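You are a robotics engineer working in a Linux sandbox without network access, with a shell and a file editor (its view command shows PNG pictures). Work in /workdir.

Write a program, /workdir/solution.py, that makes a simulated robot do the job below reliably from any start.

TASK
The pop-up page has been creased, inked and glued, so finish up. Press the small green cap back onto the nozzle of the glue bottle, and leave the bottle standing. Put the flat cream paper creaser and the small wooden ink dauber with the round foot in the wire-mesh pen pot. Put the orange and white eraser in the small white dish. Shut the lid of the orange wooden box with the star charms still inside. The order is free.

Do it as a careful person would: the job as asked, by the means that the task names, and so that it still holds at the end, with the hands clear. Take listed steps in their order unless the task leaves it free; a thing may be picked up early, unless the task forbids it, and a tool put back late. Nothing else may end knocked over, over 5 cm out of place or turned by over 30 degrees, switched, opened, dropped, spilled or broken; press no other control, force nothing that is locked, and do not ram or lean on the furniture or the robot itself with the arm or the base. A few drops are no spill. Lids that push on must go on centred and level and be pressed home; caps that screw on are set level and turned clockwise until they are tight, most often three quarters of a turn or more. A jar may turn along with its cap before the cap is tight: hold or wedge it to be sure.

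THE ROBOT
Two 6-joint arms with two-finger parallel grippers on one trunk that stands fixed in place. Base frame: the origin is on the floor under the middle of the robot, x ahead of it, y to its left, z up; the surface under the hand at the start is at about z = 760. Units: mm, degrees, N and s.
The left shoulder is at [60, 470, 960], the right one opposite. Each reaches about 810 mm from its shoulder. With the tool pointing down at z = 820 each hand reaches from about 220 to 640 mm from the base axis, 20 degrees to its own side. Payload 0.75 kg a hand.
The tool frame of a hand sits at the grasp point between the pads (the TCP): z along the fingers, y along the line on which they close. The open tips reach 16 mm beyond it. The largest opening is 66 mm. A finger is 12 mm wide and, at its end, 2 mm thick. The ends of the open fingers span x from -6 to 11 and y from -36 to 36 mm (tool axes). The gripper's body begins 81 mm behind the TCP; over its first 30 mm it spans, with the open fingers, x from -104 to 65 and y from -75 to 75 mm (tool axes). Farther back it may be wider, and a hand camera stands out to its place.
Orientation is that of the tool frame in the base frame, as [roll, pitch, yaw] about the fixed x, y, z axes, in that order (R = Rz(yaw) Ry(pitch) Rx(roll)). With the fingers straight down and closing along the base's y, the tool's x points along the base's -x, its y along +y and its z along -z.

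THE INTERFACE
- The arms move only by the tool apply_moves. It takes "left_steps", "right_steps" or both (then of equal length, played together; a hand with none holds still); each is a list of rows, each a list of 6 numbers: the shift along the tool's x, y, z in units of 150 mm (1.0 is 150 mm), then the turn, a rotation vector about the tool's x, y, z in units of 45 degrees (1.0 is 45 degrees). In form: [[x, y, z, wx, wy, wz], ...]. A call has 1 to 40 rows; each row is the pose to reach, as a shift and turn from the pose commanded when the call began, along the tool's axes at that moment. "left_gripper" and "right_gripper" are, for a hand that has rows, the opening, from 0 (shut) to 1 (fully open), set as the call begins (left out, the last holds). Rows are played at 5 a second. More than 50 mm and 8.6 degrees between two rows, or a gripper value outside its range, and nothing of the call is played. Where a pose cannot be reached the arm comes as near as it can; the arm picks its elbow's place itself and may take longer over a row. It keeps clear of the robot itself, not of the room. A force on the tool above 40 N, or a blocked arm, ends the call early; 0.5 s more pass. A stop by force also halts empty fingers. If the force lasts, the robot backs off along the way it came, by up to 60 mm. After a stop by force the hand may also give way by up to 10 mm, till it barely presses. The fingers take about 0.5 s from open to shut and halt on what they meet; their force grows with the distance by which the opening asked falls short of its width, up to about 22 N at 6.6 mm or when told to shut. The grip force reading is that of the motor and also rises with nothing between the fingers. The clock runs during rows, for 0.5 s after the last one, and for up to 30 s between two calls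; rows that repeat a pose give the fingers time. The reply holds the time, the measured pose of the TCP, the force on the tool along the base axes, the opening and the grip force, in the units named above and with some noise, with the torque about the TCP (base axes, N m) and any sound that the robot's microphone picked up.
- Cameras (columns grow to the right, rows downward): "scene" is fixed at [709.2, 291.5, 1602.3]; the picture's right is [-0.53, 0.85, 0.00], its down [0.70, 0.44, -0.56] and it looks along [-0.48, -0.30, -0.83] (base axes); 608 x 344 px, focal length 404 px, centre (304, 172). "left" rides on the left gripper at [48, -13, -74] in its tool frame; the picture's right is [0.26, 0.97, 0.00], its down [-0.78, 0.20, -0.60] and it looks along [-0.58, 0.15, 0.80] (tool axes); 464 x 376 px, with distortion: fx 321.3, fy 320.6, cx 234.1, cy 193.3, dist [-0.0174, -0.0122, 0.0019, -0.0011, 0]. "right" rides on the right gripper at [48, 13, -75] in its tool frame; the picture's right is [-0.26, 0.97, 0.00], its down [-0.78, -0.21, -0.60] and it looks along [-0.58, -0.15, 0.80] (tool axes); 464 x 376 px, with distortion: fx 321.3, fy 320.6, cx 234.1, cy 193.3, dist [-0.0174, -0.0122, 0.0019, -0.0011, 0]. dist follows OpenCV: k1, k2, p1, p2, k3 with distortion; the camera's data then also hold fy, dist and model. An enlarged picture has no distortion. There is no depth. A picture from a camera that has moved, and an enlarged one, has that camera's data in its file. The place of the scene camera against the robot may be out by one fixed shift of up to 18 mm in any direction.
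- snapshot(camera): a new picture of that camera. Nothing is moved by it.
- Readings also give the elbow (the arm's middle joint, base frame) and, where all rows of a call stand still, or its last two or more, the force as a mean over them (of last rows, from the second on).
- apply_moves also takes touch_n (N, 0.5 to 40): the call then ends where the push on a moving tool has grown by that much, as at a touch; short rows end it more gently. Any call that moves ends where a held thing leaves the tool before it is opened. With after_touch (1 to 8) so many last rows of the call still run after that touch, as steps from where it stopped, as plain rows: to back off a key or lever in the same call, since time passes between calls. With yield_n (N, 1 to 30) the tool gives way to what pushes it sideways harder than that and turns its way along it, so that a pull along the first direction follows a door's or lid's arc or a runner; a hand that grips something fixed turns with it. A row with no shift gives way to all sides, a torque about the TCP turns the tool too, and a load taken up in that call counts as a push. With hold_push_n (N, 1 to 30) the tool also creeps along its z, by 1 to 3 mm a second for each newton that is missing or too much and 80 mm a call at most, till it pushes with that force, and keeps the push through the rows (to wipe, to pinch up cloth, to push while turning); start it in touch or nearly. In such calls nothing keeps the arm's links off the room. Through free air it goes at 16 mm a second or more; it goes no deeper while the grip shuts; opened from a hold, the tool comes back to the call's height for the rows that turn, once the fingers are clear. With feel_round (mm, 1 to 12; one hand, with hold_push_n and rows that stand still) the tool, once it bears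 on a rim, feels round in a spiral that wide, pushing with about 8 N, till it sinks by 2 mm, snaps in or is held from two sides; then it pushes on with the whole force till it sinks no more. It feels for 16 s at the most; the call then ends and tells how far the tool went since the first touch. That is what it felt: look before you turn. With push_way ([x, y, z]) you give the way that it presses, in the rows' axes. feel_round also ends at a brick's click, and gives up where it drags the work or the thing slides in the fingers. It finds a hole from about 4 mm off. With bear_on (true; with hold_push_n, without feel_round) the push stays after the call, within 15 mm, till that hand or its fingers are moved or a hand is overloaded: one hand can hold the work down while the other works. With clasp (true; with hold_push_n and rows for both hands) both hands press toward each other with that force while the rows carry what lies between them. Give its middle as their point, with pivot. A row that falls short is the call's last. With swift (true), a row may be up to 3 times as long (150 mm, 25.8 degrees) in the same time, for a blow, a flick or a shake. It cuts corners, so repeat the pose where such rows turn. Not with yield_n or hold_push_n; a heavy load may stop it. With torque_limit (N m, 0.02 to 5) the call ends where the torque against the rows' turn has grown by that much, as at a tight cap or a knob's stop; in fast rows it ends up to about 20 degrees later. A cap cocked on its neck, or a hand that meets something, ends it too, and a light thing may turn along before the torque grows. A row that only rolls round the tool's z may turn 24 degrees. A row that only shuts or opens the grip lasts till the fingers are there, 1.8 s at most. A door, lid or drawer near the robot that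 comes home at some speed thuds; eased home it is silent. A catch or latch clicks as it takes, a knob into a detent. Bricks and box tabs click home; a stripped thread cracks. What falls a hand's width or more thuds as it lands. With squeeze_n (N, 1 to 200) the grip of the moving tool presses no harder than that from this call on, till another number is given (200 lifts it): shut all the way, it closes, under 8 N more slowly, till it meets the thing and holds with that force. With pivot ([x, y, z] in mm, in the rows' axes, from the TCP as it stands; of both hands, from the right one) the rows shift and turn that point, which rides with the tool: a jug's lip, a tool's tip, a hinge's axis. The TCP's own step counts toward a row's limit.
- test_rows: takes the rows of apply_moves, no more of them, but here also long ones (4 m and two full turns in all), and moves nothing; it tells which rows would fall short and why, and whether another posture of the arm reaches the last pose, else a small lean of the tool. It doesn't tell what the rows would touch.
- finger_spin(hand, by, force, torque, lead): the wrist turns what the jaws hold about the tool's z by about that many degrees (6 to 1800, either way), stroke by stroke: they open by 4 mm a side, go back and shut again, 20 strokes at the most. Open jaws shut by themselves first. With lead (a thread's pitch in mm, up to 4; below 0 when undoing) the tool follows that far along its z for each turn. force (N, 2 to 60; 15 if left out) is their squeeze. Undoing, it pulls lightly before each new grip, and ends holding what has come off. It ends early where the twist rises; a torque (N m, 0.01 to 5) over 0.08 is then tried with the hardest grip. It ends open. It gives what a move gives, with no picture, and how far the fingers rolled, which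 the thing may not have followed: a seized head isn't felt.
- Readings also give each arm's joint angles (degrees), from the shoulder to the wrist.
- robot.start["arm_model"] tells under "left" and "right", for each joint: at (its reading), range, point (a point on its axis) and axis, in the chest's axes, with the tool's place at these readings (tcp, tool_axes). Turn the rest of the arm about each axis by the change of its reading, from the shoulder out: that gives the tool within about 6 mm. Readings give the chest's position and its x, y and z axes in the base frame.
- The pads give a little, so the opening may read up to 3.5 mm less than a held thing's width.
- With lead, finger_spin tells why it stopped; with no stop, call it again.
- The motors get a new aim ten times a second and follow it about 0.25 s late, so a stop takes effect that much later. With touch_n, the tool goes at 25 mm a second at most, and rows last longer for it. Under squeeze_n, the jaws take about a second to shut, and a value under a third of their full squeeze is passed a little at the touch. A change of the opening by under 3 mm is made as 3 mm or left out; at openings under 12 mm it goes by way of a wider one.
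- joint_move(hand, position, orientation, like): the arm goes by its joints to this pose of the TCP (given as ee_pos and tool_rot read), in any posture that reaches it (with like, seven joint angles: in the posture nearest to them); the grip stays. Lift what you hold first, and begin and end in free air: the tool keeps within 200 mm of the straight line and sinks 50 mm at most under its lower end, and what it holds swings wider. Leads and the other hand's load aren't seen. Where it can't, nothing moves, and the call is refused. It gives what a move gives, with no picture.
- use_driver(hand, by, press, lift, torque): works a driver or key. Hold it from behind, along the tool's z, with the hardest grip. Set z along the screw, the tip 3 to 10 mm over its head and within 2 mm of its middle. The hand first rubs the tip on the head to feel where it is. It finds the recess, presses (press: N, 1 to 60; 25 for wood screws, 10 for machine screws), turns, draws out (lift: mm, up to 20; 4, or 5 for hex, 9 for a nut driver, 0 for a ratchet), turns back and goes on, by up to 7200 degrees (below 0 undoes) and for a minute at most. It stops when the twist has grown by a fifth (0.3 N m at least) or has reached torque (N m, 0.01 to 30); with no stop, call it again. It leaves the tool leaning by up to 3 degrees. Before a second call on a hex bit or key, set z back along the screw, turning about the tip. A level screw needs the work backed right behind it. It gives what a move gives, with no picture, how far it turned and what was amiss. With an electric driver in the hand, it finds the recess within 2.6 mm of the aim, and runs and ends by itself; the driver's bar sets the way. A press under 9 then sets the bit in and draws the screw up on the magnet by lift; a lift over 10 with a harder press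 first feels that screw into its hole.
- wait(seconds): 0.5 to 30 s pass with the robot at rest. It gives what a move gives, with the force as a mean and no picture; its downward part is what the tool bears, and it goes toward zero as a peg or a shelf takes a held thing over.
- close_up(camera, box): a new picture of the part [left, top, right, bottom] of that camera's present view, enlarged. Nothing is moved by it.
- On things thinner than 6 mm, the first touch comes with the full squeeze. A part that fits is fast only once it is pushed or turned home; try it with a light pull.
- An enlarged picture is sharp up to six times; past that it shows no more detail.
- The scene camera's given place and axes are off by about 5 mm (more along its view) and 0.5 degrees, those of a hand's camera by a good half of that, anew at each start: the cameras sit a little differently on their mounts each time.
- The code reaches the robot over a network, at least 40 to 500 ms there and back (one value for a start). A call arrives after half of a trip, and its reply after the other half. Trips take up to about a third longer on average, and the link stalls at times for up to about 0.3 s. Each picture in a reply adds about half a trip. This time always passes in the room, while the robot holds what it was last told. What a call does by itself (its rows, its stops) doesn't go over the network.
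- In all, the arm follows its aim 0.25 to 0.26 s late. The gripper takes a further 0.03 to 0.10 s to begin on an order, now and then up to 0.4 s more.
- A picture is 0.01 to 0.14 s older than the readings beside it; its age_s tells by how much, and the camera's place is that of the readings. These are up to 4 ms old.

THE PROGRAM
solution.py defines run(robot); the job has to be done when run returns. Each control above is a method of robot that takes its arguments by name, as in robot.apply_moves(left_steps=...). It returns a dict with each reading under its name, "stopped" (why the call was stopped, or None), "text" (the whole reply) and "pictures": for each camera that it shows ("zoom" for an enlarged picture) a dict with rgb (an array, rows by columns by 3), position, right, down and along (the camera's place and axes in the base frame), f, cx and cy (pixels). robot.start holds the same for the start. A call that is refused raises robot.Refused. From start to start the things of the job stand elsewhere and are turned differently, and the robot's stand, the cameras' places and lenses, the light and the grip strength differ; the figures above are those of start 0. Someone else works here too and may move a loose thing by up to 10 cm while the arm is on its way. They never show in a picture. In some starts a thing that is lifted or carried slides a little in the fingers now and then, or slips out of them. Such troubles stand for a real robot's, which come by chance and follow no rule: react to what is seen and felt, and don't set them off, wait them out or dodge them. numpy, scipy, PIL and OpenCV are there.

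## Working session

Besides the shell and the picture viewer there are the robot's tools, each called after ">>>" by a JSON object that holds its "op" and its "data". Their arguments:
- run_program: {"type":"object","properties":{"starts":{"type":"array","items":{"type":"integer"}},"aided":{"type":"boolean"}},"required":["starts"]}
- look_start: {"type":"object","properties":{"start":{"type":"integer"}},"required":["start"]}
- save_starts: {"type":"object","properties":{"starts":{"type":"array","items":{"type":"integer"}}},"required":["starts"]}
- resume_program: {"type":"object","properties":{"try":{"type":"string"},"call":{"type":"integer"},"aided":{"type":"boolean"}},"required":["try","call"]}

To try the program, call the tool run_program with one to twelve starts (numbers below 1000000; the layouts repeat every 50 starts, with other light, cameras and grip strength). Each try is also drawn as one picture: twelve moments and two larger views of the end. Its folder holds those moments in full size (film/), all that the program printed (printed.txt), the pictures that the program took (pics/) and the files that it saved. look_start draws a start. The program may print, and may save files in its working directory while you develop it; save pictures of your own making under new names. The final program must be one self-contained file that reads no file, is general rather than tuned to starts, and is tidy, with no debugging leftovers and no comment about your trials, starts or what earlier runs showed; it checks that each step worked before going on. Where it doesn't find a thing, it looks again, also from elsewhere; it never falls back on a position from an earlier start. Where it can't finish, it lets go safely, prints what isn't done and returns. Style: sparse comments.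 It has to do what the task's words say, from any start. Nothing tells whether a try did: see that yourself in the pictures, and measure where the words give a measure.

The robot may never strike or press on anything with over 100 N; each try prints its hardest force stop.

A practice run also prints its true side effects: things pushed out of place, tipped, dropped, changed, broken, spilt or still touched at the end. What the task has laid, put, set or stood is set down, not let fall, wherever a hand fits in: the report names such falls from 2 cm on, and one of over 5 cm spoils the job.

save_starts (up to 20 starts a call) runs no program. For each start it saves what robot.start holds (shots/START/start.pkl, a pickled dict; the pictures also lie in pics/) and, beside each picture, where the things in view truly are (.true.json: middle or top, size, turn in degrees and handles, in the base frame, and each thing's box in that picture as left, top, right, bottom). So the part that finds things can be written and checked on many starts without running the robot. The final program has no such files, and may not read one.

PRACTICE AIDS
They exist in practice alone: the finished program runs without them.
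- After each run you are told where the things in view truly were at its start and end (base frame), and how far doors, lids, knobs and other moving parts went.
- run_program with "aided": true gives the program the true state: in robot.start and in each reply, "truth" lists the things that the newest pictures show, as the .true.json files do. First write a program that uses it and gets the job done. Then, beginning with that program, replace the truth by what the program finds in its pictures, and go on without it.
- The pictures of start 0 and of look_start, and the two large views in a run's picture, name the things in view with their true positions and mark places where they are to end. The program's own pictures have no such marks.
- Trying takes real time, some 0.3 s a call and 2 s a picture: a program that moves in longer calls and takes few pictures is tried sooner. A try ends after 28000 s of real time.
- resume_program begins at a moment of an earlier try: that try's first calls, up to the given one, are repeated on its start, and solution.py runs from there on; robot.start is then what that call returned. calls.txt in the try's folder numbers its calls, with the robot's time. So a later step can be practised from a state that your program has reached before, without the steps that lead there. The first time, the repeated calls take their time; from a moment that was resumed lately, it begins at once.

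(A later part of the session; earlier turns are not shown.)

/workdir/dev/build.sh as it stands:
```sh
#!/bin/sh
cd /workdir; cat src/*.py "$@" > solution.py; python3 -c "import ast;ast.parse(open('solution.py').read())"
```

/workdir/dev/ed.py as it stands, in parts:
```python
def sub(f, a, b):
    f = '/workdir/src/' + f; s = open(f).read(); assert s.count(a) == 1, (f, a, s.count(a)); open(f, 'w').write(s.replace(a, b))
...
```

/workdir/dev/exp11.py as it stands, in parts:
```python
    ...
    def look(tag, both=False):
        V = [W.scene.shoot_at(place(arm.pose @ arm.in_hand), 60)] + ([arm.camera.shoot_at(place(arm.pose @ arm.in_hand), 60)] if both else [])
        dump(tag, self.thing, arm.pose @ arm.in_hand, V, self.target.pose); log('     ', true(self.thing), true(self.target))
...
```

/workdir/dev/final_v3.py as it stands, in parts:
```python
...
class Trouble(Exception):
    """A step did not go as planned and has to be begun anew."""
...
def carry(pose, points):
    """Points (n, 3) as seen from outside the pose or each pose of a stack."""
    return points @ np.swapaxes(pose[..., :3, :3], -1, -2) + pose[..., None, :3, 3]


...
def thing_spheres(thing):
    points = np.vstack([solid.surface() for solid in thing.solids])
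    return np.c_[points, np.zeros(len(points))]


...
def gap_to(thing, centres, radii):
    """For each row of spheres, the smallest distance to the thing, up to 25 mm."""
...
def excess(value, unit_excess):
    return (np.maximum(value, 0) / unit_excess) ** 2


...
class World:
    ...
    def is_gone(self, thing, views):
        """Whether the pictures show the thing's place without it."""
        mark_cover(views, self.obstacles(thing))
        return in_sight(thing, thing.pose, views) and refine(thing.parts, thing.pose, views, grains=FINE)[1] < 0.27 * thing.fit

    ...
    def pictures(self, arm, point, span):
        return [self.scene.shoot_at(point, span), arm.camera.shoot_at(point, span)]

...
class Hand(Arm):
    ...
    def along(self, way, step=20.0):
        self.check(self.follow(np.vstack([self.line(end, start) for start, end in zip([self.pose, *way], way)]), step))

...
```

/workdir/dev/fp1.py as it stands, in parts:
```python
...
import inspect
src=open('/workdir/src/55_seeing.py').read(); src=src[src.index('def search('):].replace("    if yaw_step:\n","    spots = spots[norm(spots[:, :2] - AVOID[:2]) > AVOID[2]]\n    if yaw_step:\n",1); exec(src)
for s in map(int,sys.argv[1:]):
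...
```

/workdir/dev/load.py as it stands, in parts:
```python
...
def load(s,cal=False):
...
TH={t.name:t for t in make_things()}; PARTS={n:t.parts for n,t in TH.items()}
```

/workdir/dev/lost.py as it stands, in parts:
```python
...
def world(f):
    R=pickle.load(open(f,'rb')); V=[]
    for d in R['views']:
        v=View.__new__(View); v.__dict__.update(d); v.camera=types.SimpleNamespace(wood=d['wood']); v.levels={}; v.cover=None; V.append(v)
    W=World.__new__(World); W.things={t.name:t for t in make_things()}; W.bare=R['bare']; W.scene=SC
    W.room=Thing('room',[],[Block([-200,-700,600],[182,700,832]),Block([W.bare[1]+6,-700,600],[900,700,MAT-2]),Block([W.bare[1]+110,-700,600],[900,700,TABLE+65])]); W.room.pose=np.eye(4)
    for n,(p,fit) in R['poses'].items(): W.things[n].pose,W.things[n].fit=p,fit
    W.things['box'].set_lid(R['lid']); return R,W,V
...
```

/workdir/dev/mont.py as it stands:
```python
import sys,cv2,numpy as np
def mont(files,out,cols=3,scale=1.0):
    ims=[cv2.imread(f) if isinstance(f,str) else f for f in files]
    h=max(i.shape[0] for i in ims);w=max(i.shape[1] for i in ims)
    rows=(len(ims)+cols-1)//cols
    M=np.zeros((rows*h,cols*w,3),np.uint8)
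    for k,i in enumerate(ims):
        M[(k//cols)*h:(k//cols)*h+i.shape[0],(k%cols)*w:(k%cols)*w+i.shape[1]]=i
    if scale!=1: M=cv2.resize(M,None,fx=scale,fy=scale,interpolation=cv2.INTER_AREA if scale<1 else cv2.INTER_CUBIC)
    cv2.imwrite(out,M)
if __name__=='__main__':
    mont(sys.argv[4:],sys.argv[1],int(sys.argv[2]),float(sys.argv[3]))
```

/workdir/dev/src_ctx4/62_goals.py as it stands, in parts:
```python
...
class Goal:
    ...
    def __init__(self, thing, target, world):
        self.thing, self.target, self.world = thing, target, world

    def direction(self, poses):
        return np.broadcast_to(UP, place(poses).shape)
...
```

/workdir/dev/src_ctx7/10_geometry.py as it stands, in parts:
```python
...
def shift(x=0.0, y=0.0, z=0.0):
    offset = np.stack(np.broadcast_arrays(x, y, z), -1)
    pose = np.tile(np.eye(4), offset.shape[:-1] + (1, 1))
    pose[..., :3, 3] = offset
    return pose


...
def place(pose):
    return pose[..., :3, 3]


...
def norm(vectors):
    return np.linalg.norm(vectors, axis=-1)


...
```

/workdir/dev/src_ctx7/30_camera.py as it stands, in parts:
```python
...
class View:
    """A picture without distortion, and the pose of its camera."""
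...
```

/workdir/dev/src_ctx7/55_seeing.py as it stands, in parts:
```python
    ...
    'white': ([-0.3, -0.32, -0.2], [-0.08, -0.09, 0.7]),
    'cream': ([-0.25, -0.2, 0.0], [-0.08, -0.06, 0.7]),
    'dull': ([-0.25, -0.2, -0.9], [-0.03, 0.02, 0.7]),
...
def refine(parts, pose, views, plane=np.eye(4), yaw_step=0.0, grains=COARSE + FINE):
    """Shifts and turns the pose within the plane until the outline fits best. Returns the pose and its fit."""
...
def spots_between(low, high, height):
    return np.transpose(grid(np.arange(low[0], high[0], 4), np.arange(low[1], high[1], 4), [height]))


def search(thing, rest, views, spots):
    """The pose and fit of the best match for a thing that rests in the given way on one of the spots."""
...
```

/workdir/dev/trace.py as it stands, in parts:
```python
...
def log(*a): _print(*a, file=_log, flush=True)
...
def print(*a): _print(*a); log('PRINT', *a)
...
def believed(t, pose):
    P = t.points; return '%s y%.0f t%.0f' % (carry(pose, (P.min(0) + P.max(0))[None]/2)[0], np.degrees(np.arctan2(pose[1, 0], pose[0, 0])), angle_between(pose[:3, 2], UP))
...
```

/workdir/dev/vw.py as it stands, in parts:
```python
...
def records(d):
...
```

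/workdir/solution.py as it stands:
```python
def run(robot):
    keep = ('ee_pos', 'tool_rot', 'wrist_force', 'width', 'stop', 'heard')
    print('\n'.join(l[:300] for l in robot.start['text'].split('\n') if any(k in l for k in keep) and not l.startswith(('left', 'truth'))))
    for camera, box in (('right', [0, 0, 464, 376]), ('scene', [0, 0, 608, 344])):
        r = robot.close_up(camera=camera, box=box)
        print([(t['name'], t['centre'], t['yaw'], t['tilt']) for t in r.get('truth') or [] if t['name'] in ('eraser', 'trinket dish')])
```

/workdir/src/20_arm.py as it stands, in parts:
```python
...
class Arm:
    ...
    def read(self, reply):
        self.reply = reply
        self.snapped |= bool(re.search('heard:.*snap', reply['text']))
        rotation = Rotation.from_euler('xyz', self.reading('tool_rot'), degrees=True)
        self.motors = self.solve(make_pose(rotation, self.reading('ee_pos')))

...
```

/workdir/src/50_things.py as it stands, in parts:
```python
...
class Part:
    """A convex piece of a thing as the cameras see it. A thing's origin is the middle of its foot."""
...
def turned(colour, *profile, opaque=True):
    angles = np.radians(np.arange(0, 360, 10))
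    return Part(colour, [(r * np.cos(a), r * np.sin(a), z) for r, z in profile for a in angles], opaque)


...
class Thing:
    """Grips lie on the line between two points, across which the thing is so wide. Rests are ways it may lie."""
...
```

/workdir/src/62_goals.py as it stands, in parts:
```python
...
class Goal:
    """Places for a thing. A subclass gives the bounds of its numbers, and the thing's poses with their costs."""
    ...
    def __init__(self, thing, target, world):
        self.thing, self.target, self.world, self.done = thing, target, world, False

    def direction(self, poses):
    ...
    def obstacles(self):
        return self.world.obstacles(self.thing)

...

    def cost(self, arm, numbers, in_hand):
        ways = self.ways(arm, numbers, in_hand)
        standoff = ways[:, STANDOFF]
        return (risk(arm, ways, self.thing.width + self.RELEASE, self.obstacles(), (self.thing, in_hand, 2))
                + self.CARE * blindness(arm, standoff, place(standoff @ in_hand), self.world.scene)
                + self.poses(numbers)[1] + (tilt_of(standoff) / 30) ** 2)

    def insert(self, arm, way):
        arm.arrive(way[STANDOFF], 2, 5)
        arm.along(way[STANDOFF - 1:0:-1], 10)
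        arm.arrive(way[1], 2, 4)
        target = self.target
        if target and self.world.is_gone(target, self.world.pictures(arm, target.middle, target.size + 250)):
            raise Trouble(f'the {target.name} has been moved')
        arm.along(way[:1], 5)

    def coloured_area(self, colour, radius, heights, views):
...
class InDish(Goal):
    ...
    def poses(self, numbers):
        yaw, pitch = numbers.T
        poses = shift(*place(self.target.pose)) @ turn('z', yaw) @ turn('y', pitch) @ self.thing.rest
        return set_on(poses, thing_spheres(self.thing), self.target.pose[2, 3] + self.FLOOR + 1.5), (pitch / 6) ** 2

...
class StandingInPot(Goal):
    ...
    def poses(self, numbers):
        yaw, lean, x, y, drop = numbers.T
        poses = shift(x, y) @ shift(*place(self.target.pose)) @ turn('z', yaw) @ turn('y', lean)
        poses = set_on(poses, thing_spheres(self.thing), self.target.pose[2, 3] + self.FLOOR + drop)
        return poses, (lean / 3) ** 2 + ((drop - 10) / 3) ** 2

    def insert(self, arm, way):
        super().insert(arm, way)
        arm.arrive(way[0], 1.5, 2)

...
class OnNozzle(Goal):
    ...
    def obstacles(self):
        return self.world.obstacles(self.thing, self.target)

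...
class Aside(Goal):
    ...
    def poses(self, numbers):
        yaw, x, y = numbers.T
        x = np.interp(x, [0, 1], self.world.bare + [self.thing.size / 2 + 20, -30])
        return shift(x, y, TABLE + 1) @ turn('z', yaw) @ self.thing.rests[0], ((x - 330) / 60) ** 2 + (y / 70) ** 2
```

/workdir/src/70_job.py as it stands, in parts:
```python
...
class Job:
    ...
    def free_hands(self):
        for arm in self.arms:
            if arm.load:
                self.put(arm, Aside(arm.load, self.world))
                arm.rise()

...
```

>>> {"op": "resume_program", "data": {"try": "runs/047_start503", "call": 401, "aided": true}}

```text
start 503: the program ran to its end; ended at 582 s after 2 calls; force stops 0; side effects: eraser is still touched; picture: runs/049_start503/film.png
truly, at the start (base frame, mm): eraser middle [325.0, -208.0, 766.0], turned -87.0 degrees; trinket dish middle [296.0, -10.0, 773.0], turned -8.0 degrees; glue bottle middle [421.0, -92.0, 845.0], turned 106.0 degrees; ink dauber middle [460.0, 303.0, 795.0], turned -68.0 degrees; pen pot middle [432.0, 69.0, 809.0], turned 109.0 degrees; trinket box lid middle [480.0, -230.0, 821.0], turned to 110.0 degrees (shut 0.0, open 110.0); bone folder middle [324.0, 316.0, 763.0], turned -134.0 degrees; star charm middle [422.0, -202.0, 765.0], turned -81.0 degrees; wooden trinket box middle [430.0, -230.0, 774.0], turned -90.0 degrees; star charm middle [439.0, -231.0, 765.0], turned -61.0 degrees; star charm middle [423.0, -260.0, 765.0], turned -41.0 degrees; kelp sticker middle [543.0, -154.0, 774.0], its own corners [[529.0, -125.0, 774.0], [529.0, -182.0, 774.0], [557.0, -182.0, 774.0], [557.0, -125.0, 774.0]], 100% lying open; sailing boat chipboard shape middle [548.0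, 33.0, 775.0], turned -90.0 degrees; fair winds sticker middle [576.0, -154.0, 774.0], its own corners [[564.0, -125.0, 774.0], [564.0, -182.0, 774.0], [588.0, -182.0, 774.0], [588.0, -125.0, 774.0]], 100% lying open; seahorse chipboard shape middle [560.0, 99.0, 775.0], turned -90.0 degrees; starfish sticker middle [571.0, -92.0, 774.0], its own corners [[551.0, -66.0, 774.0], [551.0, -118.0, 774.0], [601.0, -118.0, 774.0], [601.0, -66.0, 774.0]], 100% lying open
truly, at the end (base frame, mm): eraser middle [369.0, -6.0, 779.0], turned -175.0 degrees; trinket dish middle [296.0, -9.0, 773.0], turned -9.0 degrees; glue bottle middle [421.0, -92.0, 845.0], turned 106.0 degrees; ink dauber middle [450.0, 82.0, 800.0], turned -118.0 degrees; pen pot middle [432.0, 69.0, 809.0], turned 109.0 degrees; trinket box lid middle [430.0, -230.0, 791.0], turned to -0.0 degrees (shut 0.0, open 110.0); bone folder middle [439.0, 74.0, 827.0], turned 30.0 degrees; glue cap middle [421.0, -92.0, 922.0], turned -115.0 degrees; kelp chipboard shape middle [550.0, -11.0, 775.0], turned -90.0 degrees; sailing boat chipboard shape middle [548.0, 33.0, 775.0], turned -90.0 degrees; lighthouse chipboard shape middle [562.0, 70.0, 775.0], turned -90.0 degrees; cockle chipboard shape middle [587.0, -7.0, 775.0], turned -90.0 degrees; seahorse chipboard shape middle [560.0, 99.0, 775.0], turned -90.0 degrees; starfish sticker middle [571.0, -92.0, 774.0], its own corners [[551.0, -66.0, 774.0], [551.0, -118.0, 774.0], [601.0, -118.0, 774.0], [601.0, -66.0, 774.0]], 100% lying open; kelp sticker middle [543.0, -154.0, 774.0], its own corners [[529.0, -125.0, 774.0], [529.0, -182.0, 774.0], [557.0, -182.0, 774.0], [557.0, -125.0, 774.0]], 100% lying open; wooden trinket box middle [430.0, -230.0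, 774.0], turned -90.0 degrees
truly, parts that move: trinket box lid turns from 0 (shut) to 110 (open) degrees: 110 at the start, -0 to 110 on the way, -0 at the end; journal cover turns from 0 (shut) to 190 (open) degrees: -0 at the start, -0 to -0 on the way, -0 at the end; first journal insert turns from 0 (shut) to 180 (open) degrees: -0 at the start, -0 to -0 on the way, -0 at the end; second journal insert turns from 0 (shut) to 175 (open) degrees: -0 at the start, -0 to -0 on the way, -0 at the end; third journal insert turns from 0 (shut) to 160 (open) degrees: -0 at the start, -0 to -0 on the way, -0 at the end; stapler arm turns from 0 (shut) to 7 (open) degrees: -0 at the start, -0 to -0 on the way, -0 at the end
right_ee_pos: [380.5, -3.7, 780.1]
right_tool_rot: [-175.0, 15.4, -165.9]
right_wrist_force: [1.4, 1.5, 4.0]
right_width: 20.9
[('eraser', [369.0, -6.0, 779.0], -175.0, 26), ('trinket dish', [296.0, -9.0, 773.0], -9.0, 0)]
[('eraser', [369.0, -6.0, 779.0], -175.0, 26), ('trinket dish', [296.0, -9.0, 773.0], -9.0, 0)]
```

>>> {"op": "resume_program", "data": {"try": "runs/047_start503", "call": 419, "aided": true}}

```text
start 503: the program ran to its end; ended at 599 s after 2 calls; force stops 0; side effects: eraser is still touched; picture: runs/050_start503/film.png
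truly, at the start (base frame, mm): eraser middle [325.0, -208.0, 766.0], turned -87.0 degrees; trinket dish middle [296.0, -10.0, 773.0], turned -8.0 degrees; glue bottle middle [421.0, -92.0, 845.0], turned 106.0 degrees; ink dauber middle [460.0, 303.0, 795.0], turned -68.0 degrees; pen pot middle [432.0, 69.0, 809.0], turned 109.0 degrees; trinket box lid middle [480.0, -230.0, 821.0], turned to 110.0 degrees (shut 0.0, open 110.0); bone folder middle [324.0, 316.0, 763.0], turned -134.0 degrees; star charm middle [422.0, -202.0, 765.0], turned -81.0 degrees; wooden trinket box middle [430.0, -230.0, 774.0], turned -90.0 degrees; star charm middle [439.0, -231.0, 765.0], turned -61.0 degrees; star charm middle [423.0, -260.0, 765.0], turned -41.0 degrees; kelp sticker middle [543.0, -154.0, 774.0], its own corners [[529.0, -125.0, 774.0], [529.0, -182.0, 774.0], [557.0, -182.0, 774.0], [557.0, -125.0, 774.0]], 100% lying open; sailing boat chipboard shape middle [548.0, 33.0, 775.0], turned -90.0 degrees; fair winds sticker middle [576.0, -154.0, 774.0], its own corners [[564.0, -125.0, 774.0], [564.0, -182.0, 774.0], [588.0, -182.0, 774.0], [588.0, -125.0, 774.0]], 100% lying open; seahorse chipboard shape middle [560.0, 99.0, 775.0], turned -90.0 degrees; starfish sticker middle [571.0, -92.0, 774.0], its own corners [[551.0, -66.0, 774.0], [551.0, -118.0, 774.0], [601.0, -118.0, 774.0], [601.0, -66.0, 774.0]], 100% lying open
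truly, at the end (base frame, mm): eraser middle [277.0, -16.0, 782.0], turned -160.0 degrees; trinket dish middle [293.0, -10.0, 777.0], turned -10.0 degrees; glue bottle middle [421.0, -92.0, 845.0], turned 106.0 degrees; ink dauber middle [450.0, 82.0, 800.0], turned -118.0 degrees; pen pot middle [432.0, 69.0, 809.0], turned 109.0 degrees; trinket box lid middle [430.0, -230.0, 791.0], turned to -0.0 degrees (shut 0.0, open 110.0); bone folder middle [439.0, 74.0, 827.0], turned 30.0 degrees; glue cap middle [421.0, -92.0, 922.0], turned -115.0 degrees; wooden trinket box middle [430.0, -230.0, 774.0], turned -90.0 degrees; kelp chipboard shape middle [550.0, -11.0, 775.0], turned -90.0 degrees; sailing boat chipboard shape middle [548.0, 33.0, 775.0], turned -90.0 degrees; lighthouse chipboard shape middle [562.0, 70.0, 775.0], turned -90.0 degrees; kelp sticker middle [543.0, -154.0, 774.0], its own corners [[529.0, -125.0, 774.0], [529.0, -182.0, 774.0], [557.0, -182.0, 774.0], [557.0, -125.0, 774.0]], 100% lying open; starfish sticker middle [571.0, -92.0, 774.0], its own corners [[551.0, -66.0, 774.0], [551.0, -118.0, 774.0], [601.0, -118.0, 774.0], [601.0, -66.0, 774.0]], 100% lying open; seahorse chipboard shape middle [560.0, 99.0, 775.0], turned -90.0 degrees; cockle chipboard shape middle [587.0, -7.0, 775.0], turned -90.0 degrees
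truly, parts that move: trinket box lid turns from 0 (shut) to 110 (open) degrees: 110 at the start, -0 to 110 on the way, -0 at the end
right_ee_pos: [290.7, -11.1, 790.0]
right_tool_rot: [-175.4, 14.5, -152.5]
right_wrist_force: [-2.0, -0.5, 13.3]
right_width: 20.9
[('eraser', [277.0, -16.0, 782.0], -160.0, 12), ('trinket dish', [293.0, -10.0, 777.0], -10.0, 9)]
[('eraser', [277.0, -16.0, 782.0], -160.0, 12), ('trinket dish', [293.0, -10.0, 777.0], -10.0, 9)]
```

```bash
cd /workdir; python3 - <<'E'
import sys; sys.path.insert(0,'dev')
from mont import mont
d='runs/047_start503/pics/'
mont([d+'%03d_zoom.png'%n for n in (143,144,145,161,162,227,228,259,260,264,265,274,275,287,427,431)],'dev/m.png',4,0.6)
E
sed -n 1,135p src/60_planning.py
```

```text
# ---------------------------------------------------------------- planning

SAFE_HEIGHT = TABLE + 195
WRIST_REACH = 578.0
FINGERTIPS = np.array([3.5, 0.0, 16.0])
AWKWARD, IMPOSSIBLE = 25.0, 100.0
STANDOFF = 4


def hand_spheres(arm, opening):
    """Rows of x, y, z and radius that fill the gripper."""
    z = np.array([15.2, 12, 8, 3, -3, -10, -18, -27, -37, -48, -60, -70])
    knots = [-16, 0, 20, 40, 60]
    inner, outer = (16 - z) * 0.096, np.interp(-z, knots, [1.5, 7.5, 16, 24, 27.5])
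    back, front = np.interp(-z, knots, [-1.5, -6, -14, -21, -27]), np.interp(-z, knots, [8.5, 11, 15, 19, 29])
    radius = (outer - inner) / 2
    fingers = [np.c_[x, side * (opening / 2 + inner + radius), z, radius]
               for side in (-1, 1) for x in (back + radius, (back + front) / 2, front - radius)]
    body = [grid([-5, 5], np.linspace(-62, 62, 7), [-92], [18]), grid([-92, -70, -45], [-7, 7], [-121], [23]),
            grid([30, 42, 54], [-13 * arm.sign], [-87], [16]), grid([0], [0], [-115, -140, -170, -200], [37])]
    return np.vstack(fingers + [np.transpose(spheres) for spheres in body])


def thing_spheres(thing):
    points = np.vstack([solid.surface() for solid in thing.solids])
    return np.c_[points, np.zeros(len(points))]


def lowest(poses, spheres):
    return (carry(poses, spheres[:, :3])[..., 2] - spheres[:, 3]).min(-1)


def set_on(poses, spheres, height):
    return shift(z=height - lowest(poses, spheres)) @ poses


def moved(poses, offsets):
    return shift(*np.moveaxis(offsets, -1, 0)) @ poses


def tilt_of(poses):
    return angle_between(poses[..., :3, 2], -UP)


def lifted(arm, poses, bottom):
    """Poses raised until their bottom is above everything on the table, and drawn in as far as the reach needs."""
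    poses = shift(z=np.maximum(SAFE_HEIGHT - bottom, 0)) @ poses
    wrist = place(poses) - arm.lengths[2] * poses[..., :3, 2] - arm.shoulder
    level = wrist * [1, 1, 0]
    too_far = norm(level) - np.sqrt(np.maximum(WRIST_REACH ** 2 - wrist[..., 2] ** 2, 0))
    return moved(poses, -unit(level) * np.maximum(too_far, 0)[..., None])


def way_out(arm, contact, step, bottom):
    """Rows of poses from each contact, along its step to the standoff, and on to a safe height."""
    standoff = moved(contact, step)
    onward = place(lifted(arm, standoff, bottom + step[..., 2])) - place(standoff)
    return np.stack([moved(contact, step * share) for share in (0, 0.2, 0.45, 0.7)]
                    + [moved(standoff, onward * share) for share in (0, 0.25, 0.5, 1)], -3)


def gap_to(thing, centres, radii):
    """For each row of spheres, the smallest distance to the thing, up to 25 mm."""
    extent, gaps = carry(thing.pose, thing_spheres(thing)[:, :3]), np.full(centres.shape[:2], 25.0)
    near = np.ones(gaps.shape, bool)
    for k in range(3):
        near &= (centres[..., k] + radii > extent[:, k].min() - 20) & (centres[..., k] - radii < extent[:, k].max() + 20)
    local = carry(inverse(thing.pose), centres[near])
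    gaps[near] = np.min([solid.distance(local) for solid in thing.solids], 0) - np.broadcast_to(radii, near.shape)[near]
    return gaps.min(1)


def excess(value, unit_excess):
    return (np.maximum(value, 0) / unit_excess) ** 2


def shortfall(value, wanted, needed):
    return 10 * excess(wanted - value, wanted - needed) + IMPOSSIBLE * (value < needed)


def risk(arm, ways, opening, obstacles, load=None):
    """The cost of passing near obstacles and joint limits on each way, a row of poses.

    The load is a thing, its pose in the hand for each way, and how deep it may seem to touch.
    """
    joints = arm.solve(ways)
    leeway = arm.leeway(joints).min(1) - np.maximum(np.abs(np.diff(joints, axis=1)).max((1, 2)) - 45, 0)
    fit = leeway >= 0
    cost = shortfall(leeway, 9, 0) + excess(48 - joints[:, 0, 2], 9) + 10 * IMPOSSIBLE * ~fit
    if fit.any():
        hand, frames = hand_spheres(arm, opening), arm.frames(joints[fit])
        elbow, wrist = place(frames[2])[..., None, :], place(frames[4])[..., None, :]
        centres = [carry(ways[fit], hand[:, :3]), wrist + (elbow - wrist) * np.linspace(0.15, 1, 6)[:, None]]
        radii = [hand[:, 3], np.full(6, 40)]
        cost[fit] += shortfall(lowest(ways[fit], hand[hand[:, 2] < -30]).min(1) - TABLE, 15, 3)
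        if load:
            points = thing_spheres(load[0])
            centres.append(carry(ways[fit] @ np.broadcast_to(load[1], ways[:, 0].shape)[fit][:, None], points[:, :3]))
            radii.append(points[:, 3] - load[2])
        centres = np.concatenate(centres, 2).reshape(fit.sum(), -1, 3).astype(np.float32)
        radii = np.tile(np.concatenate(radii), ways.shape[1]).astype(np.float32)
        for thing in obstacles:
            cost[fit] += shortfall(gap_to(thing, centres, radii), 14, 1.5)
    return cost


def blindness(arm, tools, points, scene):
    """The cost of seeing each point from straight above, past the gripper, or from one side only."""
    own, other = place(tools @ arm.camera.mount) - points, unit(place(scene.present_frame().pose) - points)
    body = hand_spheres(arm, 20)
    body = body[body[:, 2] < -15]
    offsets = carry(tools, body[:, :3]) - points[:, None]
    gap = (norm(np.cross(offsets, other[:, None])) - body[:, 3] + 99 * (np.sum(offsets * other[:, None], -1) < 0)).min(1)
    return excess(38 - angle_between(own, UP), 8) + np.minimum(excess(10 - gap, 5), 8) + excess(45 - angle_between(own, other), 12)


def optimise(cost, low, high, random=np.random.default_rng(0)):
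    """The lowest cost found between the bounds, and its row of numbers."""
    tried, spans = random.uniform(low, high, (2500, len(low))), np.subtract(high, low)
    costs = np.concatenate([cost(part) for part in np.split(tried, 10)])
    for spread in 0.25 * 0.75 ** np.arange(10):
        parents = tried[random.choice(np.argsort(costs)[:40], 250)]
        changes = random.normal(0, spread * spans, parents.shape) * (random.random(parents.shape) < 0.5)
        children = np.clip(parents + changes, low, high)
        tried, costs = np.vstack([tried, children]), np.r_[costs, cost(children)]
    return costs.min(), tried[costs.argmin()]


def cheapest(plans):
    return min(plans, key=lambda plan: plan[0])


class Grasps:
    """Pinches across a thing, by heading, tilt, sideways lean and place along the thing."""
```

View /workdir/dev/m.png

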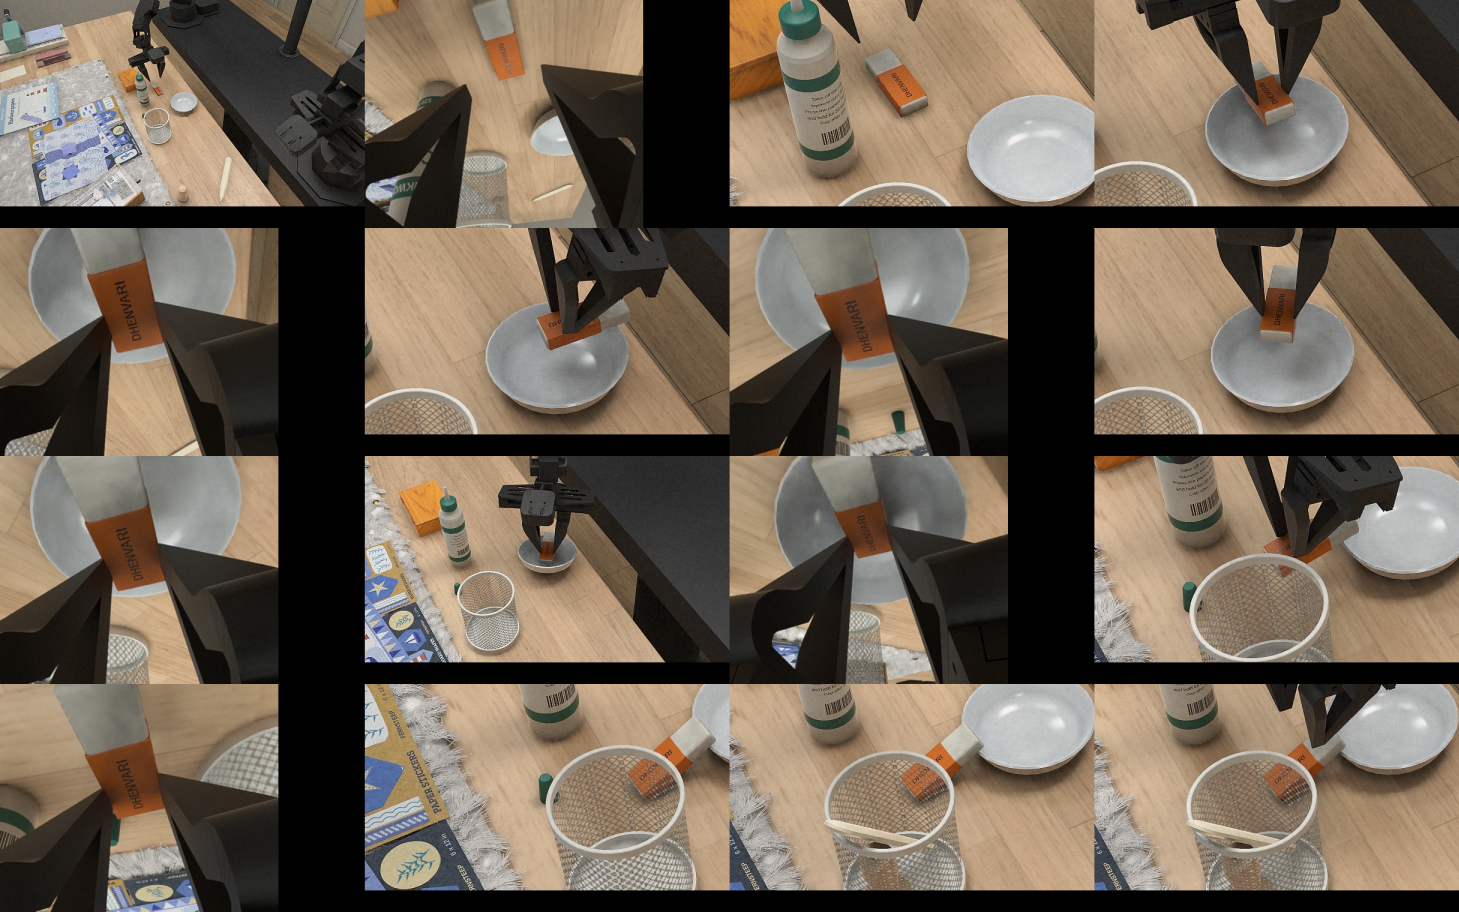

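```bash
cd /workdir; sed -n 135,172p src/60_planning.py; sed -n 113,125p src/50_things.py; grep -n -B14 -A2 joint_move runs/047_start525/calls.txt | tail -17 | cut -d' ' -f2- | tr '\n' ';'; echo
grep -h '   track' runs/0{25,27,29,36,42,48}_*/trace.txt | python3 -c "
import sys,re,collections,numpy as np
D=collections.defaultdict(list)
for l in sys.stdin:
    m=re.search(r'track (\w+) (\w+) .* fit (-?[\d.]+)/([\d.]+)',l)
    if m and m[2]=='True': D[m[1]].append(float(m[3]))
for k,v in D.items(): print(k,len(v),np.sort(v)[:6],np.median(v))
"; grep -c 'limit at' runs/0{25,27,29,36,42,48}_*/trace.txt | grep -v ':0'; cat dev/look.py | head -30; ls *.pkl dev/*.pkl runs/024*/*.pkl 2>/dev/null | head -20
```

```text
    LOW, HIGH = [-180, -60, -1, 0], [180, 60, 1, 1]

    def __init__(self, arm, thing, world, play):
        self.arm, self.thing, self.world, self.opening = arm, thing, world, thing.width + play
        self.lying = abs(unit(thing.pose[:3, :3] @ np.subtract(*thing.grips))[2]) < 0.7
        self.lean = 32 if self.lying and thing.is_round else 8

    def poses(self, numbers):
        """The poses, and how far they had to be raised to keep the fingers off the ground."""
        heading, tilt, lean, along = numbers.T
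        start, end = carry(self.thing.pose, self.thing.grips)
        if self.lying:
            heading = np.degrees(np.arctan2(end[1] - start[1], end[0] - start[0])) + 180 * (heading > 0)
        tool = aim(heading) @ turn('x', self.lean * lean) @ turn('y', -tilt) @ shift(*[0, 0, 3] - FINGERTIPS)
        tool = moved(tool, start + along[:, None] * (end - start))
        ground = lowest(self.thing.pose, thing_spheres(self.thing)) + 0.5
        raised = np.maximum(ground - lowest(tool, hand_spheres(self.arm, self.opening)), 0)
        return shift(z=raised) @ tool, raised

    def ways(self, numbers):
        poses = self.poses(numbers)[0]
        return way_out(self.arm, poses, -55 * poses[..., :3, 2], lowest(poses, hand_spheres(self.arm, self.opening)))

    def cost(self, numbers):
        ways = self.ways(numbers)
        load = self.thing, inverse(ways[:, 0]) @ self.thing.pose, 7
        return (risk(self.arm, ways, self.opening, self.world.obstacles(self.thing), load) + (numbers[:, 1] / 25) ** 2
                + 10 * numbers[:, 2] ** 2 + excess(self.poses(numbers)[1] - 2, 0.7) + excess(self.thing.width + 20 - self.opening, 4))


class Poke:
    """The lowest edge of the shut fingertips bears on the top of a thing, by heading and tilt."""

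    LOW, HIGH = [-180, -40], [180, 40]
    DEPTH = 20.0

    def __init__(self, arm, thing, height, world):
              [(0, 0, 11), (0, 0, 13)], 11, [turn('y', 96)]),
        Thing('bottle', [turned('pale', (17, 0), (19, 3), (19, 19)), turned('green', (19, 19), (19, 28.5)),
                         turned('pale', (19, 28.5), (19, 87.5)), turned('green', (19, 87.5), (19, 98.5)),
                         turned('pale', (19, 98.5), (19, 113), (12.7, 129)),
                         turned('green', (12.7, 129), (12.7, 141.3), (11.2, 142.8)), turned('pale', (4, 145), (1.4, 170))],
              [Ring((0, 19), (0, 122)), Ring((0, 13), (122, 144)), Ring((0, 4), (144, 172))]),
        Thing('dauber', [turned('wooden', (6.5, 14), (11.7, 47), (11, 64)), turned('wooden', (11, 64), opaque=False),
                         turned('wooden', (16, 6), (16, 14)), turned('pale', (15.5, 0), (15.5, 6))],
              [Ring((0, 16), (0, 14)), Ring((0, 11.5), (14, 66))], [(0, 0, 54), (0, 0, 60)], 23, [turn('y', 95)]),
        Thing('pot', [turned('mesh', (41, 0), (41, 10), opaque=False), turned('mesh', (41, 10), opaque=False),
                      turned('mesh', (41, 98), opaque=False), turned('mesh', (38, 98), opaque=False)],
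              [Ring((38, 41.5), (0, 98))]),
        Thing('dish', [turned('white', (33, 0), (49.5, 23), (49.5, 25))], [Ring((37, 43), (0, 13)), Ring((42, 50), (13, 25))]),
471.8 s close_up;472.7 s close_up;474.1 s apply_moves;476.2 s apply_moves;477.8 s apply_moves;479.7 s apply_moves;481.2 s apply_moves;482.7 s apply_moves;484.2 s apply_moves;485.7 s apply_moves;487.2 s apply_moves;488.4 s apply_moves;490.2 s apply_moves;494.3 s apply_moves;495.5 s joint_move;501.3 s apply_moves;501.7 s close_up;
box 103 [0.24 0.25 0.25 0.27 0.27 0.27] 0.44
eraser 77 [0.21 0.36 0.37 0.38 0.39 0.39] 0.5
dish 112 [0.28 0.28 0.34 0.34 0.34 0.34] 0.57
cap 63 [0.18 0.33 0.34 0.36 0.44 0.47] 0.67
bottle 104 [0.23 0.24 0.28 0.28 0.29 0.3 ] 0.43
dauber 70 [0.26 0.31 0.31 0.32 0.33 0.33] 0.415
pot 217 [0.31 0.33 0.33 0.35 0.37 0.37] 0.49
creaser 73 [0.43 0.43 0.44 0.45 0.45 0.5 ] 0.7


# dev only: survey, dump and stop
def _run(robot):
    job = Job(robot); W = job.world; kept = []
    cal = W.calibrate
    W.calibrate = lambda: kept.extend(cal()) or kept
    job.look_around()
    pickle.dump(dict(bare=W.bare, poses={n: (t.pose, t.fit) for n, t in W.things.items()}, lid=W.things['box'].angle, truth=dict(SPY[0].truth), name='cap',
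                     views=[dict(rgb=v.rgb, f=v.f, centre=v.centre, size=v.size, pose=v.pose, wood=v.camera.wood, cam=v.camera.name) for v in kept]), open('look.pkl', 'wb'))
    for task in list(job.tasks().values())[1:]:
        if task[1].thing.pose is not None and task[1].target.pose is not None: job.plan_pick(task[1])
dev/cal_0.pkl
dev/cal_1.pkl
dev/cal_10.pkl
dev/cal_11.pkl
dev/cal_2.pkl
dev/cal_3.pkl
dev/cal_4.pkl
dev/cal_5.pkl
dev/cal_6.pkl
dev/cal_7.pkl
dev/cal_8.pkl
dev/cal_9.pkl
dev/cap2.pkl
dev/gauge_0.pkl
dev/gauge_1.pkl
dev/gauge_10.pkl
dev/gauge_11.pkl
dev/gauge_2.pkl
dev/gauge_3.pkl
dev/gauge_4.pkl
```

```bash
cd /workdir; cat dev/vw.py | head -24; cat dev/ed.py; ls runs/*/look.pkl runs/*/lost_*.pkl 2>/dev/null | tr '\n' ' '; ls -la runs/*/views.pkl | awk '{s+=$5} END{print s/1e6}'; ls runs/*/views.pkl | cut -d/ -f2 | cut -d_ -f1 | uniq -c | tr '\n' ' '
```

```text
# python dev/vw.py run_dir name[,name] first last [cols scale]: overlays of believed pose on logged views
exec(open('/workdir/dev/load.py').read())
from mont import mont
def records(d):
    f=open(d+'/views.pkl','rb')
    while True:
        try: r=pickle.load(f)
        except Exception: return
        V=[]
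        for x in r['views']:
            v=View.__new__(View); v.__dict__.update(x); v.camera=types.SimpleNamespace(wood=x['wood'],name=x['cam']); v.levels={}; v.cover=None; V.append(v)
        r['views']=V; yield r
if __name__=='__main__':
    ims=[]
    for r in records(sys.argv[1]):
        if (sys.argv[2]=='all' or r['name'] in sys.argv[2].split(',')) and int(sys.argv[3])<=r['call']<=int(sys.argv[4]):
            for v in r['views']:
                im=draw(v,[(TH[r['name']].parts,r['pose'])],1,70); im=im[:,72:536] if im.shape[1]>500 else im
                im=np.ascontiguousarray(im); cv2.putText(im,'%d %s'%(r['call'],r['tag']),(5,25),0,.8,(255,0,0),2); ims.append(im)
    mont(ims,'dev/m.png',int(sys.argv[5]) if len(sys.argv)>5 else 4,float(sys.argv[6]) if len(sys.argv)>6 else .7)
def sub(f, a, b):
    f = '/workdir/src/' + f; s = open(f).read(); assert s.count(a) == 1, (f, a, s.count(a)); open(f, 'w').write(s.replace(a, b))
def between(f, a, b, new):
    f = '/workdir/src/' + f; s = open(f).read(); i = s.index(a); j = s.index(b, i) if b else len(s); open(f, 'w').write(s[:i] + new + s[j:])
runs/024_start0/lost_cap.pkl runs/024_start0/lost_creaser.pkl runs/024_start0/lost_dauber.pkl runs/024_start0/lost_eraser.pkl runs/024_start1/lost_cap.pkl runs/024_start1/lost_creaser.pkl runs/024_start1/lost_dauber.pkl runs/024_start1/lost_eraser.pkl runs/024_start2/lost_cap.pkl runs/024_start2/lost_creaser.pkl runs/024_start2/lost_dauber.pkl runs/024_start2/lost_eraser.pkl runs/024_start27/lost_cap.pkl runs/024_start27/lost_creaser.pkl runs/024_start27/lost_dauber.pkl runs/024_start27/lost_eraser.pkl runs/024_start29/lost_cap.pkl runs/024_start29/lost_creaser.pkl runs/024_start29/lost_dauber.pkl runs/024_start29/lost_eraser.pkl runs/024_start3/lost_cap.pkl runs/024_start3/lost_creaser.pkl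 runs/024_start3/lost_eraser.pkl runs/024_start4/lost_cap.pkl runs/024_start4/lost_creaser.pkl runs/024_start4/lost_eraser.pkl runs/024_start5/lost_cap.pkl runs/024_start5/lost_creaser.pkl runs/024_start5/lost_dauber.pkl runs/024_start5/lost_eraser.pkl runs/033_start42/look.pkl 3927.26
      1 016       3 017       2 018       2 019       6 020       8 021       8 022       8 023       8 024       8 025       8 026       8 027       6 028       4 029       1 033       8 036       3 041       4 042       1 048 
```

```bash
cd /workdir; export OMP_NUM_THREADS=1 OPENBLAS_NUM_THREADS=1; dev/build.sh; cat > dev/dishcol.py <<'E'
import glob
__name__='x'; exec(open('/workdir/dev/vw.py').read())
np.set_printoptions(precision=2, suppress=True, linewidth=170)
COLOURS['china']=([-0.3,-0.32,-0.75],[-0.08,-0.09,0.7])
old=TH['dish'].parts; new=[Part('china',old[0].points)]
R={}
rng=np.random.default_rng(0)
for d in sorted(glob.glob('runs/02[789]_*')+glob.glob('runs/036_*')+glob.glob('runs/04[28]_*')):
    for r in records(d):
        if r['name']!='dish': continue
        V=r['views']; f=[refine(p,r['pose'],V,grains=FINE)[1]/r['fit'] for p in (old,new)]
        R.setdefault(r['tag'],[]).append(f)
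        for k in range(2):
            a=rng.uniform(0,6.28); q=shift(*rng.uniform(25,100)*np.array([np.cos(a),np.sin(a)]))@r['pose']
            R.setdefault('wrong place',[]).append([refine(p,q,V,grains=FINE)[1]/r['fit'] for p in (old,new)])
for k,v in R.items():
    v=np.array(v); o=np.argsort(v[:,0]); print(k,len(v),'median',np.median(v,0)); print(' low old',v[o[:10],0],'\n low new',v[o[:10],1],'\n max',v.max(0))
for f in sorted(glob.glob('runs/024_*/lost_cap.pkl'))+['runs/033_start42/look.pkl']:
    r=pickle.load(open(f,'rb')); V=[]
    for x in r['views']:
        v=View.__new__(View); v.__dict__.update(x); v.camera=types.SimpleNamespace(wood=x['wood'],name=x['cam']); v.levels={}; v.cover=None; V.append(v)
    t=TH['dish']; spots=spots_between(*WORK_AREA,TABLE); out=[]
    for p in (old,new):
        t.parts=p; pose,fit=search(t,t.rests[0],V,spots); rest=spots[norm(spots-place(pose))>45]
        out.append((place(pose)[:2].round(1).tolist(),round(fit,2),'next',round(search(t,t.rests[0],V,rest)[1],2)))
    print(f[5:20],out)
E
time python3 dev/dishcol.py
```

```text
track 104 median [0.81 0.81]
 low old [0.39 0.4  0.47 0.48 0.52 0.52 0.55 0.59 0.59 0.6 ] 
 low new [0.42 0.44 0.47 0.49 0.52 0.52 0.61 0.61 0.59 0.6 ] 
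 max [1.06 1.06]
wrong place 274 median [0.   0.01]
 low old [-0.07 -0.07 -0.06 -0.06 -0.05 -0.05 -0.05 -0.04 -0.04 -0.04] 
 low new [-0.08 -0.07 -0.06 -0.06 -0.06 -0.06 -0.05 -0.05 -0.04 -0.04] 
 max [0.12 0.14]
last 33 median [0.56 0.64]
 low old [0.   0.01 0.01 0.01 0.01 0.01 0.01 0.02 0.05 0.06] 
 low new [-0.    0.01  0.03  0.03  0.02  0.03  0.02  0.    0.06  0.05] 
 max [0.85 0.86]
024_start0/lost [([328.8, 97.5], np.float64(0.69), 'next', np.float64(0.13)), ([328.8, 97.5], np.float64(0.69), 'next', np.float64(0.12))]
024_start1/lost [([274.6, 54.6], np.float64(0.66), 'next', np.float64(0.11)), ([274.6, 54.6], np.float64(0.66), 'next', np.float64(0.11))]
024_start2/lost [([350.8, 35.2], np.float64(0.69), 'next', np.float64(0.13)), ([350.8, 35.2], np.float64(0.69), 'next', np.float64(0.13))]
024_start27/los [([299.7, -73.0], np.float64(0.72), 'next', np.float64(0.15)), ([299.7, -73.0], np.float64(0.72), 'next', np.float64(0.15))]
024_start29/los [([288.1, 78.2], np.float64(0.58), 'next', np.float64(0.16)), ([288.0, 78.2], np.float64(0.59), 'next', np.float64(0.16))]
024_start3/lost [([290.8, -6.9], np.float64(0.66), 'next', np.float64(0.14)), ([290.8, -6.9], np.float64(0.67), 'next', np.float64(0.15))]
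024_start4/lost [([329.8, 26.3], np.float64(0.71), 'next', np.float64(0.14)), ([329.8, 26.3], np.float64(0.7), 'next', np.float64(0.15))]
024_start5/lost [([302.2, 9.2], np.float64(0.65), 'next', np.float64(0.09)), ([302.2, 9.2], np.float64(0.65), 'next', np.float64(0.12))]
033_start42/loo [([368.5, 59.2], np.float64(0.73), 'next', np.float64(0.17)), ([368.5, 59.2], np.float64(0.73), 'next', np.float64(0.18))]
real	1m19.630s
user	1m14.294s
sys	0m1.859s
```

```bash
cd /workdir; export OMP_NUM_THREADS=1 OPENBLAS_NUM_THREADS=1; cp -r src dev/src_v3; python3 - <<'E'
exec(open('dev/ed.py').read())
sub('55_seeing.py', """    'cream': (""", """    'china': ([-0.3, -0.32, -0.75], [-0.08, -0.09, 0.7]),
    'cream': (""")
sub('50_things.py', "Thing('dish', [turned('white',", "Thing('dish', [turned('china',")
sub('62_goals.py', """        self.thing, self.target, self.world, self.done = thing, target, world, False
""", """        self.thing, self.target, self.world = thing, target, world
        self.done, self.missed_at = False, np.inf
""")
sub('62_goals.py', """        target = self.target
        if target and self.world.is_gone(target, self.world.pictures(arm, target.middle, target.size + 250)):
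            raise Trouble(f'the {target.name} has been moved')
        arm.along(way[:1], 5)
""", """        if self.target:
            self.last_look(arm, self.target)
        arm.along(way[:1], 5)

    def last_look(self, arm, target):
        \"\"\"A target that was missed from this close, and then found in the same place, is merely hard to see.\"\"\"
        views = self.world.pictures(arm, target.middle, target.size + 250)
        if norm(target.middle - self.missed_at) > 5 and self.world.is_gone(target, views):
            self.missed_at = target.middle
            raise Trouble(f'the {target.name} seems to have been moved')
""")
s=open('src/62_goals.py').read()
a="((x - 330) / 60) ** 2 + (y / 70) ** 2\n"
assert s.count(a)==1
s=s.replace(a, a+"""
    def cost(self, arm, numbers, in_hand):
        points = carry(self.poses(numbers)[0], thing_spheres(self.thing)[:, :3])
        crowding = sum(excess(25 - gap_to(other, points, 0), 4) for other in self.world.obstacles(self.thing, self.world.room))
        return super().cost(arm, numbers, in_hand) + crowding
""")
open('src/62_goals.py','w').write(s)
E
dev/build.sh; diff dev/final_v3.py solution.py; cat runs/047_start503/pics/168_zoom.json | head -c 600; echo; sed -n 1,32p src/30_camera.py
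```

```text
704c704
<         Thing('dish', [turned('white', (33, 0), (49.5, 23), (49.5, 25))], [Ring((37, 43), (0, 13)), Ring((42, 50), (13, 25))]),
---
>         Thing('dish', [turned('china', (33, 0), (49.5, 23), (49.5, 25))], [Ring((37, 43), (0, 13)), Ring((42, 50), (13, 25))]),
719a720
>     'china': ([-0.3, -0.32, -0.75], [-0.08, -0.09, 0.7]),
1119c1120,1121
<         self.thing, self.target, self.world, self.done = thing, target, world, False
---
>         self.thing, self.target, self.world = thing, target, world
>         self.done, self.missed_at = False, np.inf
1144,1146c1146,1147
<         target = self.target
<         if target and self.world.is_gone(target, self.world.pictures(arm, target.middle, target.size + 250)):
<             raise Trouble(f'the {target.name} has been moved')
---
>         if self.target:
>             self.last_look(arm, self.target)
1148a1150,1156
>     def last_look(self, arm, target):
>         """A target that was missed from this close, and then found in the same place, is merely hard to see."""
>         views = self.world.pictures(arm, target.middle, target.size + 250)
>         if norm(target.middle - self.missed_at) > 5 and self.world.is_gone(target, views):
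>             self.missed_at = target.middle
>             raise Trouble(f'the {target.name} seems to have been moved')
> 
1247a1256,1260
> 
>     def cost(self, arm, numbers, in_hand):
>         points = carry(self.poses(numbers)[0], thing_spheres(self.thing)[:, :3])
>         crowding = sum(excess(25 - gap_to(other, points, 0), 4) for other in self.world.obstacles(self.thing, self.world.room))
>         return super().cost(arm, numbers, in_hand) + crowding
{"position": [282.5, -91.0, 858.9], "right": [-0.9808, 0.1948, -0.0055], "down": [0.1197, 0.624, 0.7723], "along": [0.1539, 0.7568, -0.6353], "f": 311.8, "cx": 233.4, "cy": 196.1, "age_s": 0.052}
# ---------------------------------------------------------------- pictures

def camera_pose(picture):
    axes = np.transpose([picture['right'], picture['down'], picture['along']])
    return make_pose(Rotation.from_matrix(axes), picture['position'])


def blur(image, sigma):
    return cv2.GaussianBlur(image, (0, 0), sigma)


def masked_blur(image, mask, sigma):
    return blur(image * mask, sigma) / (blur(mask, sigma) + 1e-6)


class View:
    """A picture without distortion, and the pose of its camera."""

    def __init__(self, picture, camera):
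        self.camera, self.rgb = camera, np.asarray(picture['rgb'])
        self.f, self.centre = picture['f'], np.array([picture['cx'], picture['cy']])
        self.size = np.array(self.rgb.shape[1::-1])
        self.pose = self.given_pose = camera_pose(picture)
        self.levels, self.cover = {}, None

    def project(self, points):
        local = (points - place(self.pose)) @ self.pose[:3, :3]
        return self.centre + self.f * local[..., :2] / np.maximum(local[..., 2:], 1e-3)

    def depth(self, points):
        return (points - place(self.pose)) @ self.pose[:3, 2]
```

```bash
cd /workdir; export OMP_NUM_THREADS=1 OPENBLAS_NUM_THREADS=1; cat > dev/dish503.py <<'E'
import json
from PIL import Image
__name__='x'; exec(open('/workdir/dev/vw.py').read())
wood={v.cam:v.wood for r in records('runs/048_start503') for v in r['views']}
t=TH['dish']; P={'white':[Part('white',t.parts[0].points)],'china':t.parts}
for n in (167,168,184,185,200,201,215,216,264,265):
    p=json.load(open('runs/047_start503/pics/%03d_zoom.json'%n)); p['rgb']=np.array(Image.open('runs/047_start503/pics/%03d_zoom.png'%n).convert('RGB'))
    cam='scene' if p['position'][2]>1300 else 'right'
    v=View(p,types.SimpleNamespace(wood=wood[cam],name=cam))
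    pose=max((refine(t.parts,shift(296+x,-9+y,760+z),[v]) for x in (-12,0,12) for y in (-12,0,12) for z in (-6,-3,0,3,6)),key=lambda m:m[1])[0]
    print(n,cam,{k:round(float(refine(q,pose,[v],grains=FINE)[1]/0.73),2) for k,q in P.items()})
E
python3 dev/dish503.py
cat > dev/aside.py <<'E'


# dev only: sets every thing aside first, and raises a false alarm at the first last look of each goal
_take = Job.take
def take(self, goal):
    if not getattr(goal, 'been_aside', False):
        goal.been_aside = True
        _take(self, goal); self.free_hands()
        t = goal.thing; pts = carry(t.pose, thing_spheres(t)[:, :3])[None]
        log('ASIDE', t.name, believed(t, t.pose), 'gaps', {o.name: round(float(gap_to(o, pts, 0)[0])) for o in self.world.obstacles(t, self.world.room)})
    return _take(self, goal)
Job.take = take
_ll = Goal.last_look
def ll(self, arm, target):
    keep = self.world.is_gone
    self.world.is_gone = lambda *a: keep(*a) or True
    try: _ll(self, arm, target)
    finally: del self.world.is_gone
Goal.last_look = ll
E
dev/build.sh dev/trace.py dev/aside.py
```

```text
167 scene {'white': 0.08, 'china': 0.14}
168 right {'white': 0.35, 'china': 0.41}
184 scene {'white': 0.15, 'china': 0.29}
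185 right {'white': 0.29, 'china': 0.41}
200 scene {'white': 0.18, 'china': 0.39}
201 right {'white': 0.37, 'china': 0.46}
215 scene {'white': 0.18, 'china': 0.39}
216 right {'white': 0.24, 'china': 0.49}
264 scene {'white': 0.22, 'china': 0.31}
265 right {'white': 0.23, 'china': 0.42}
```

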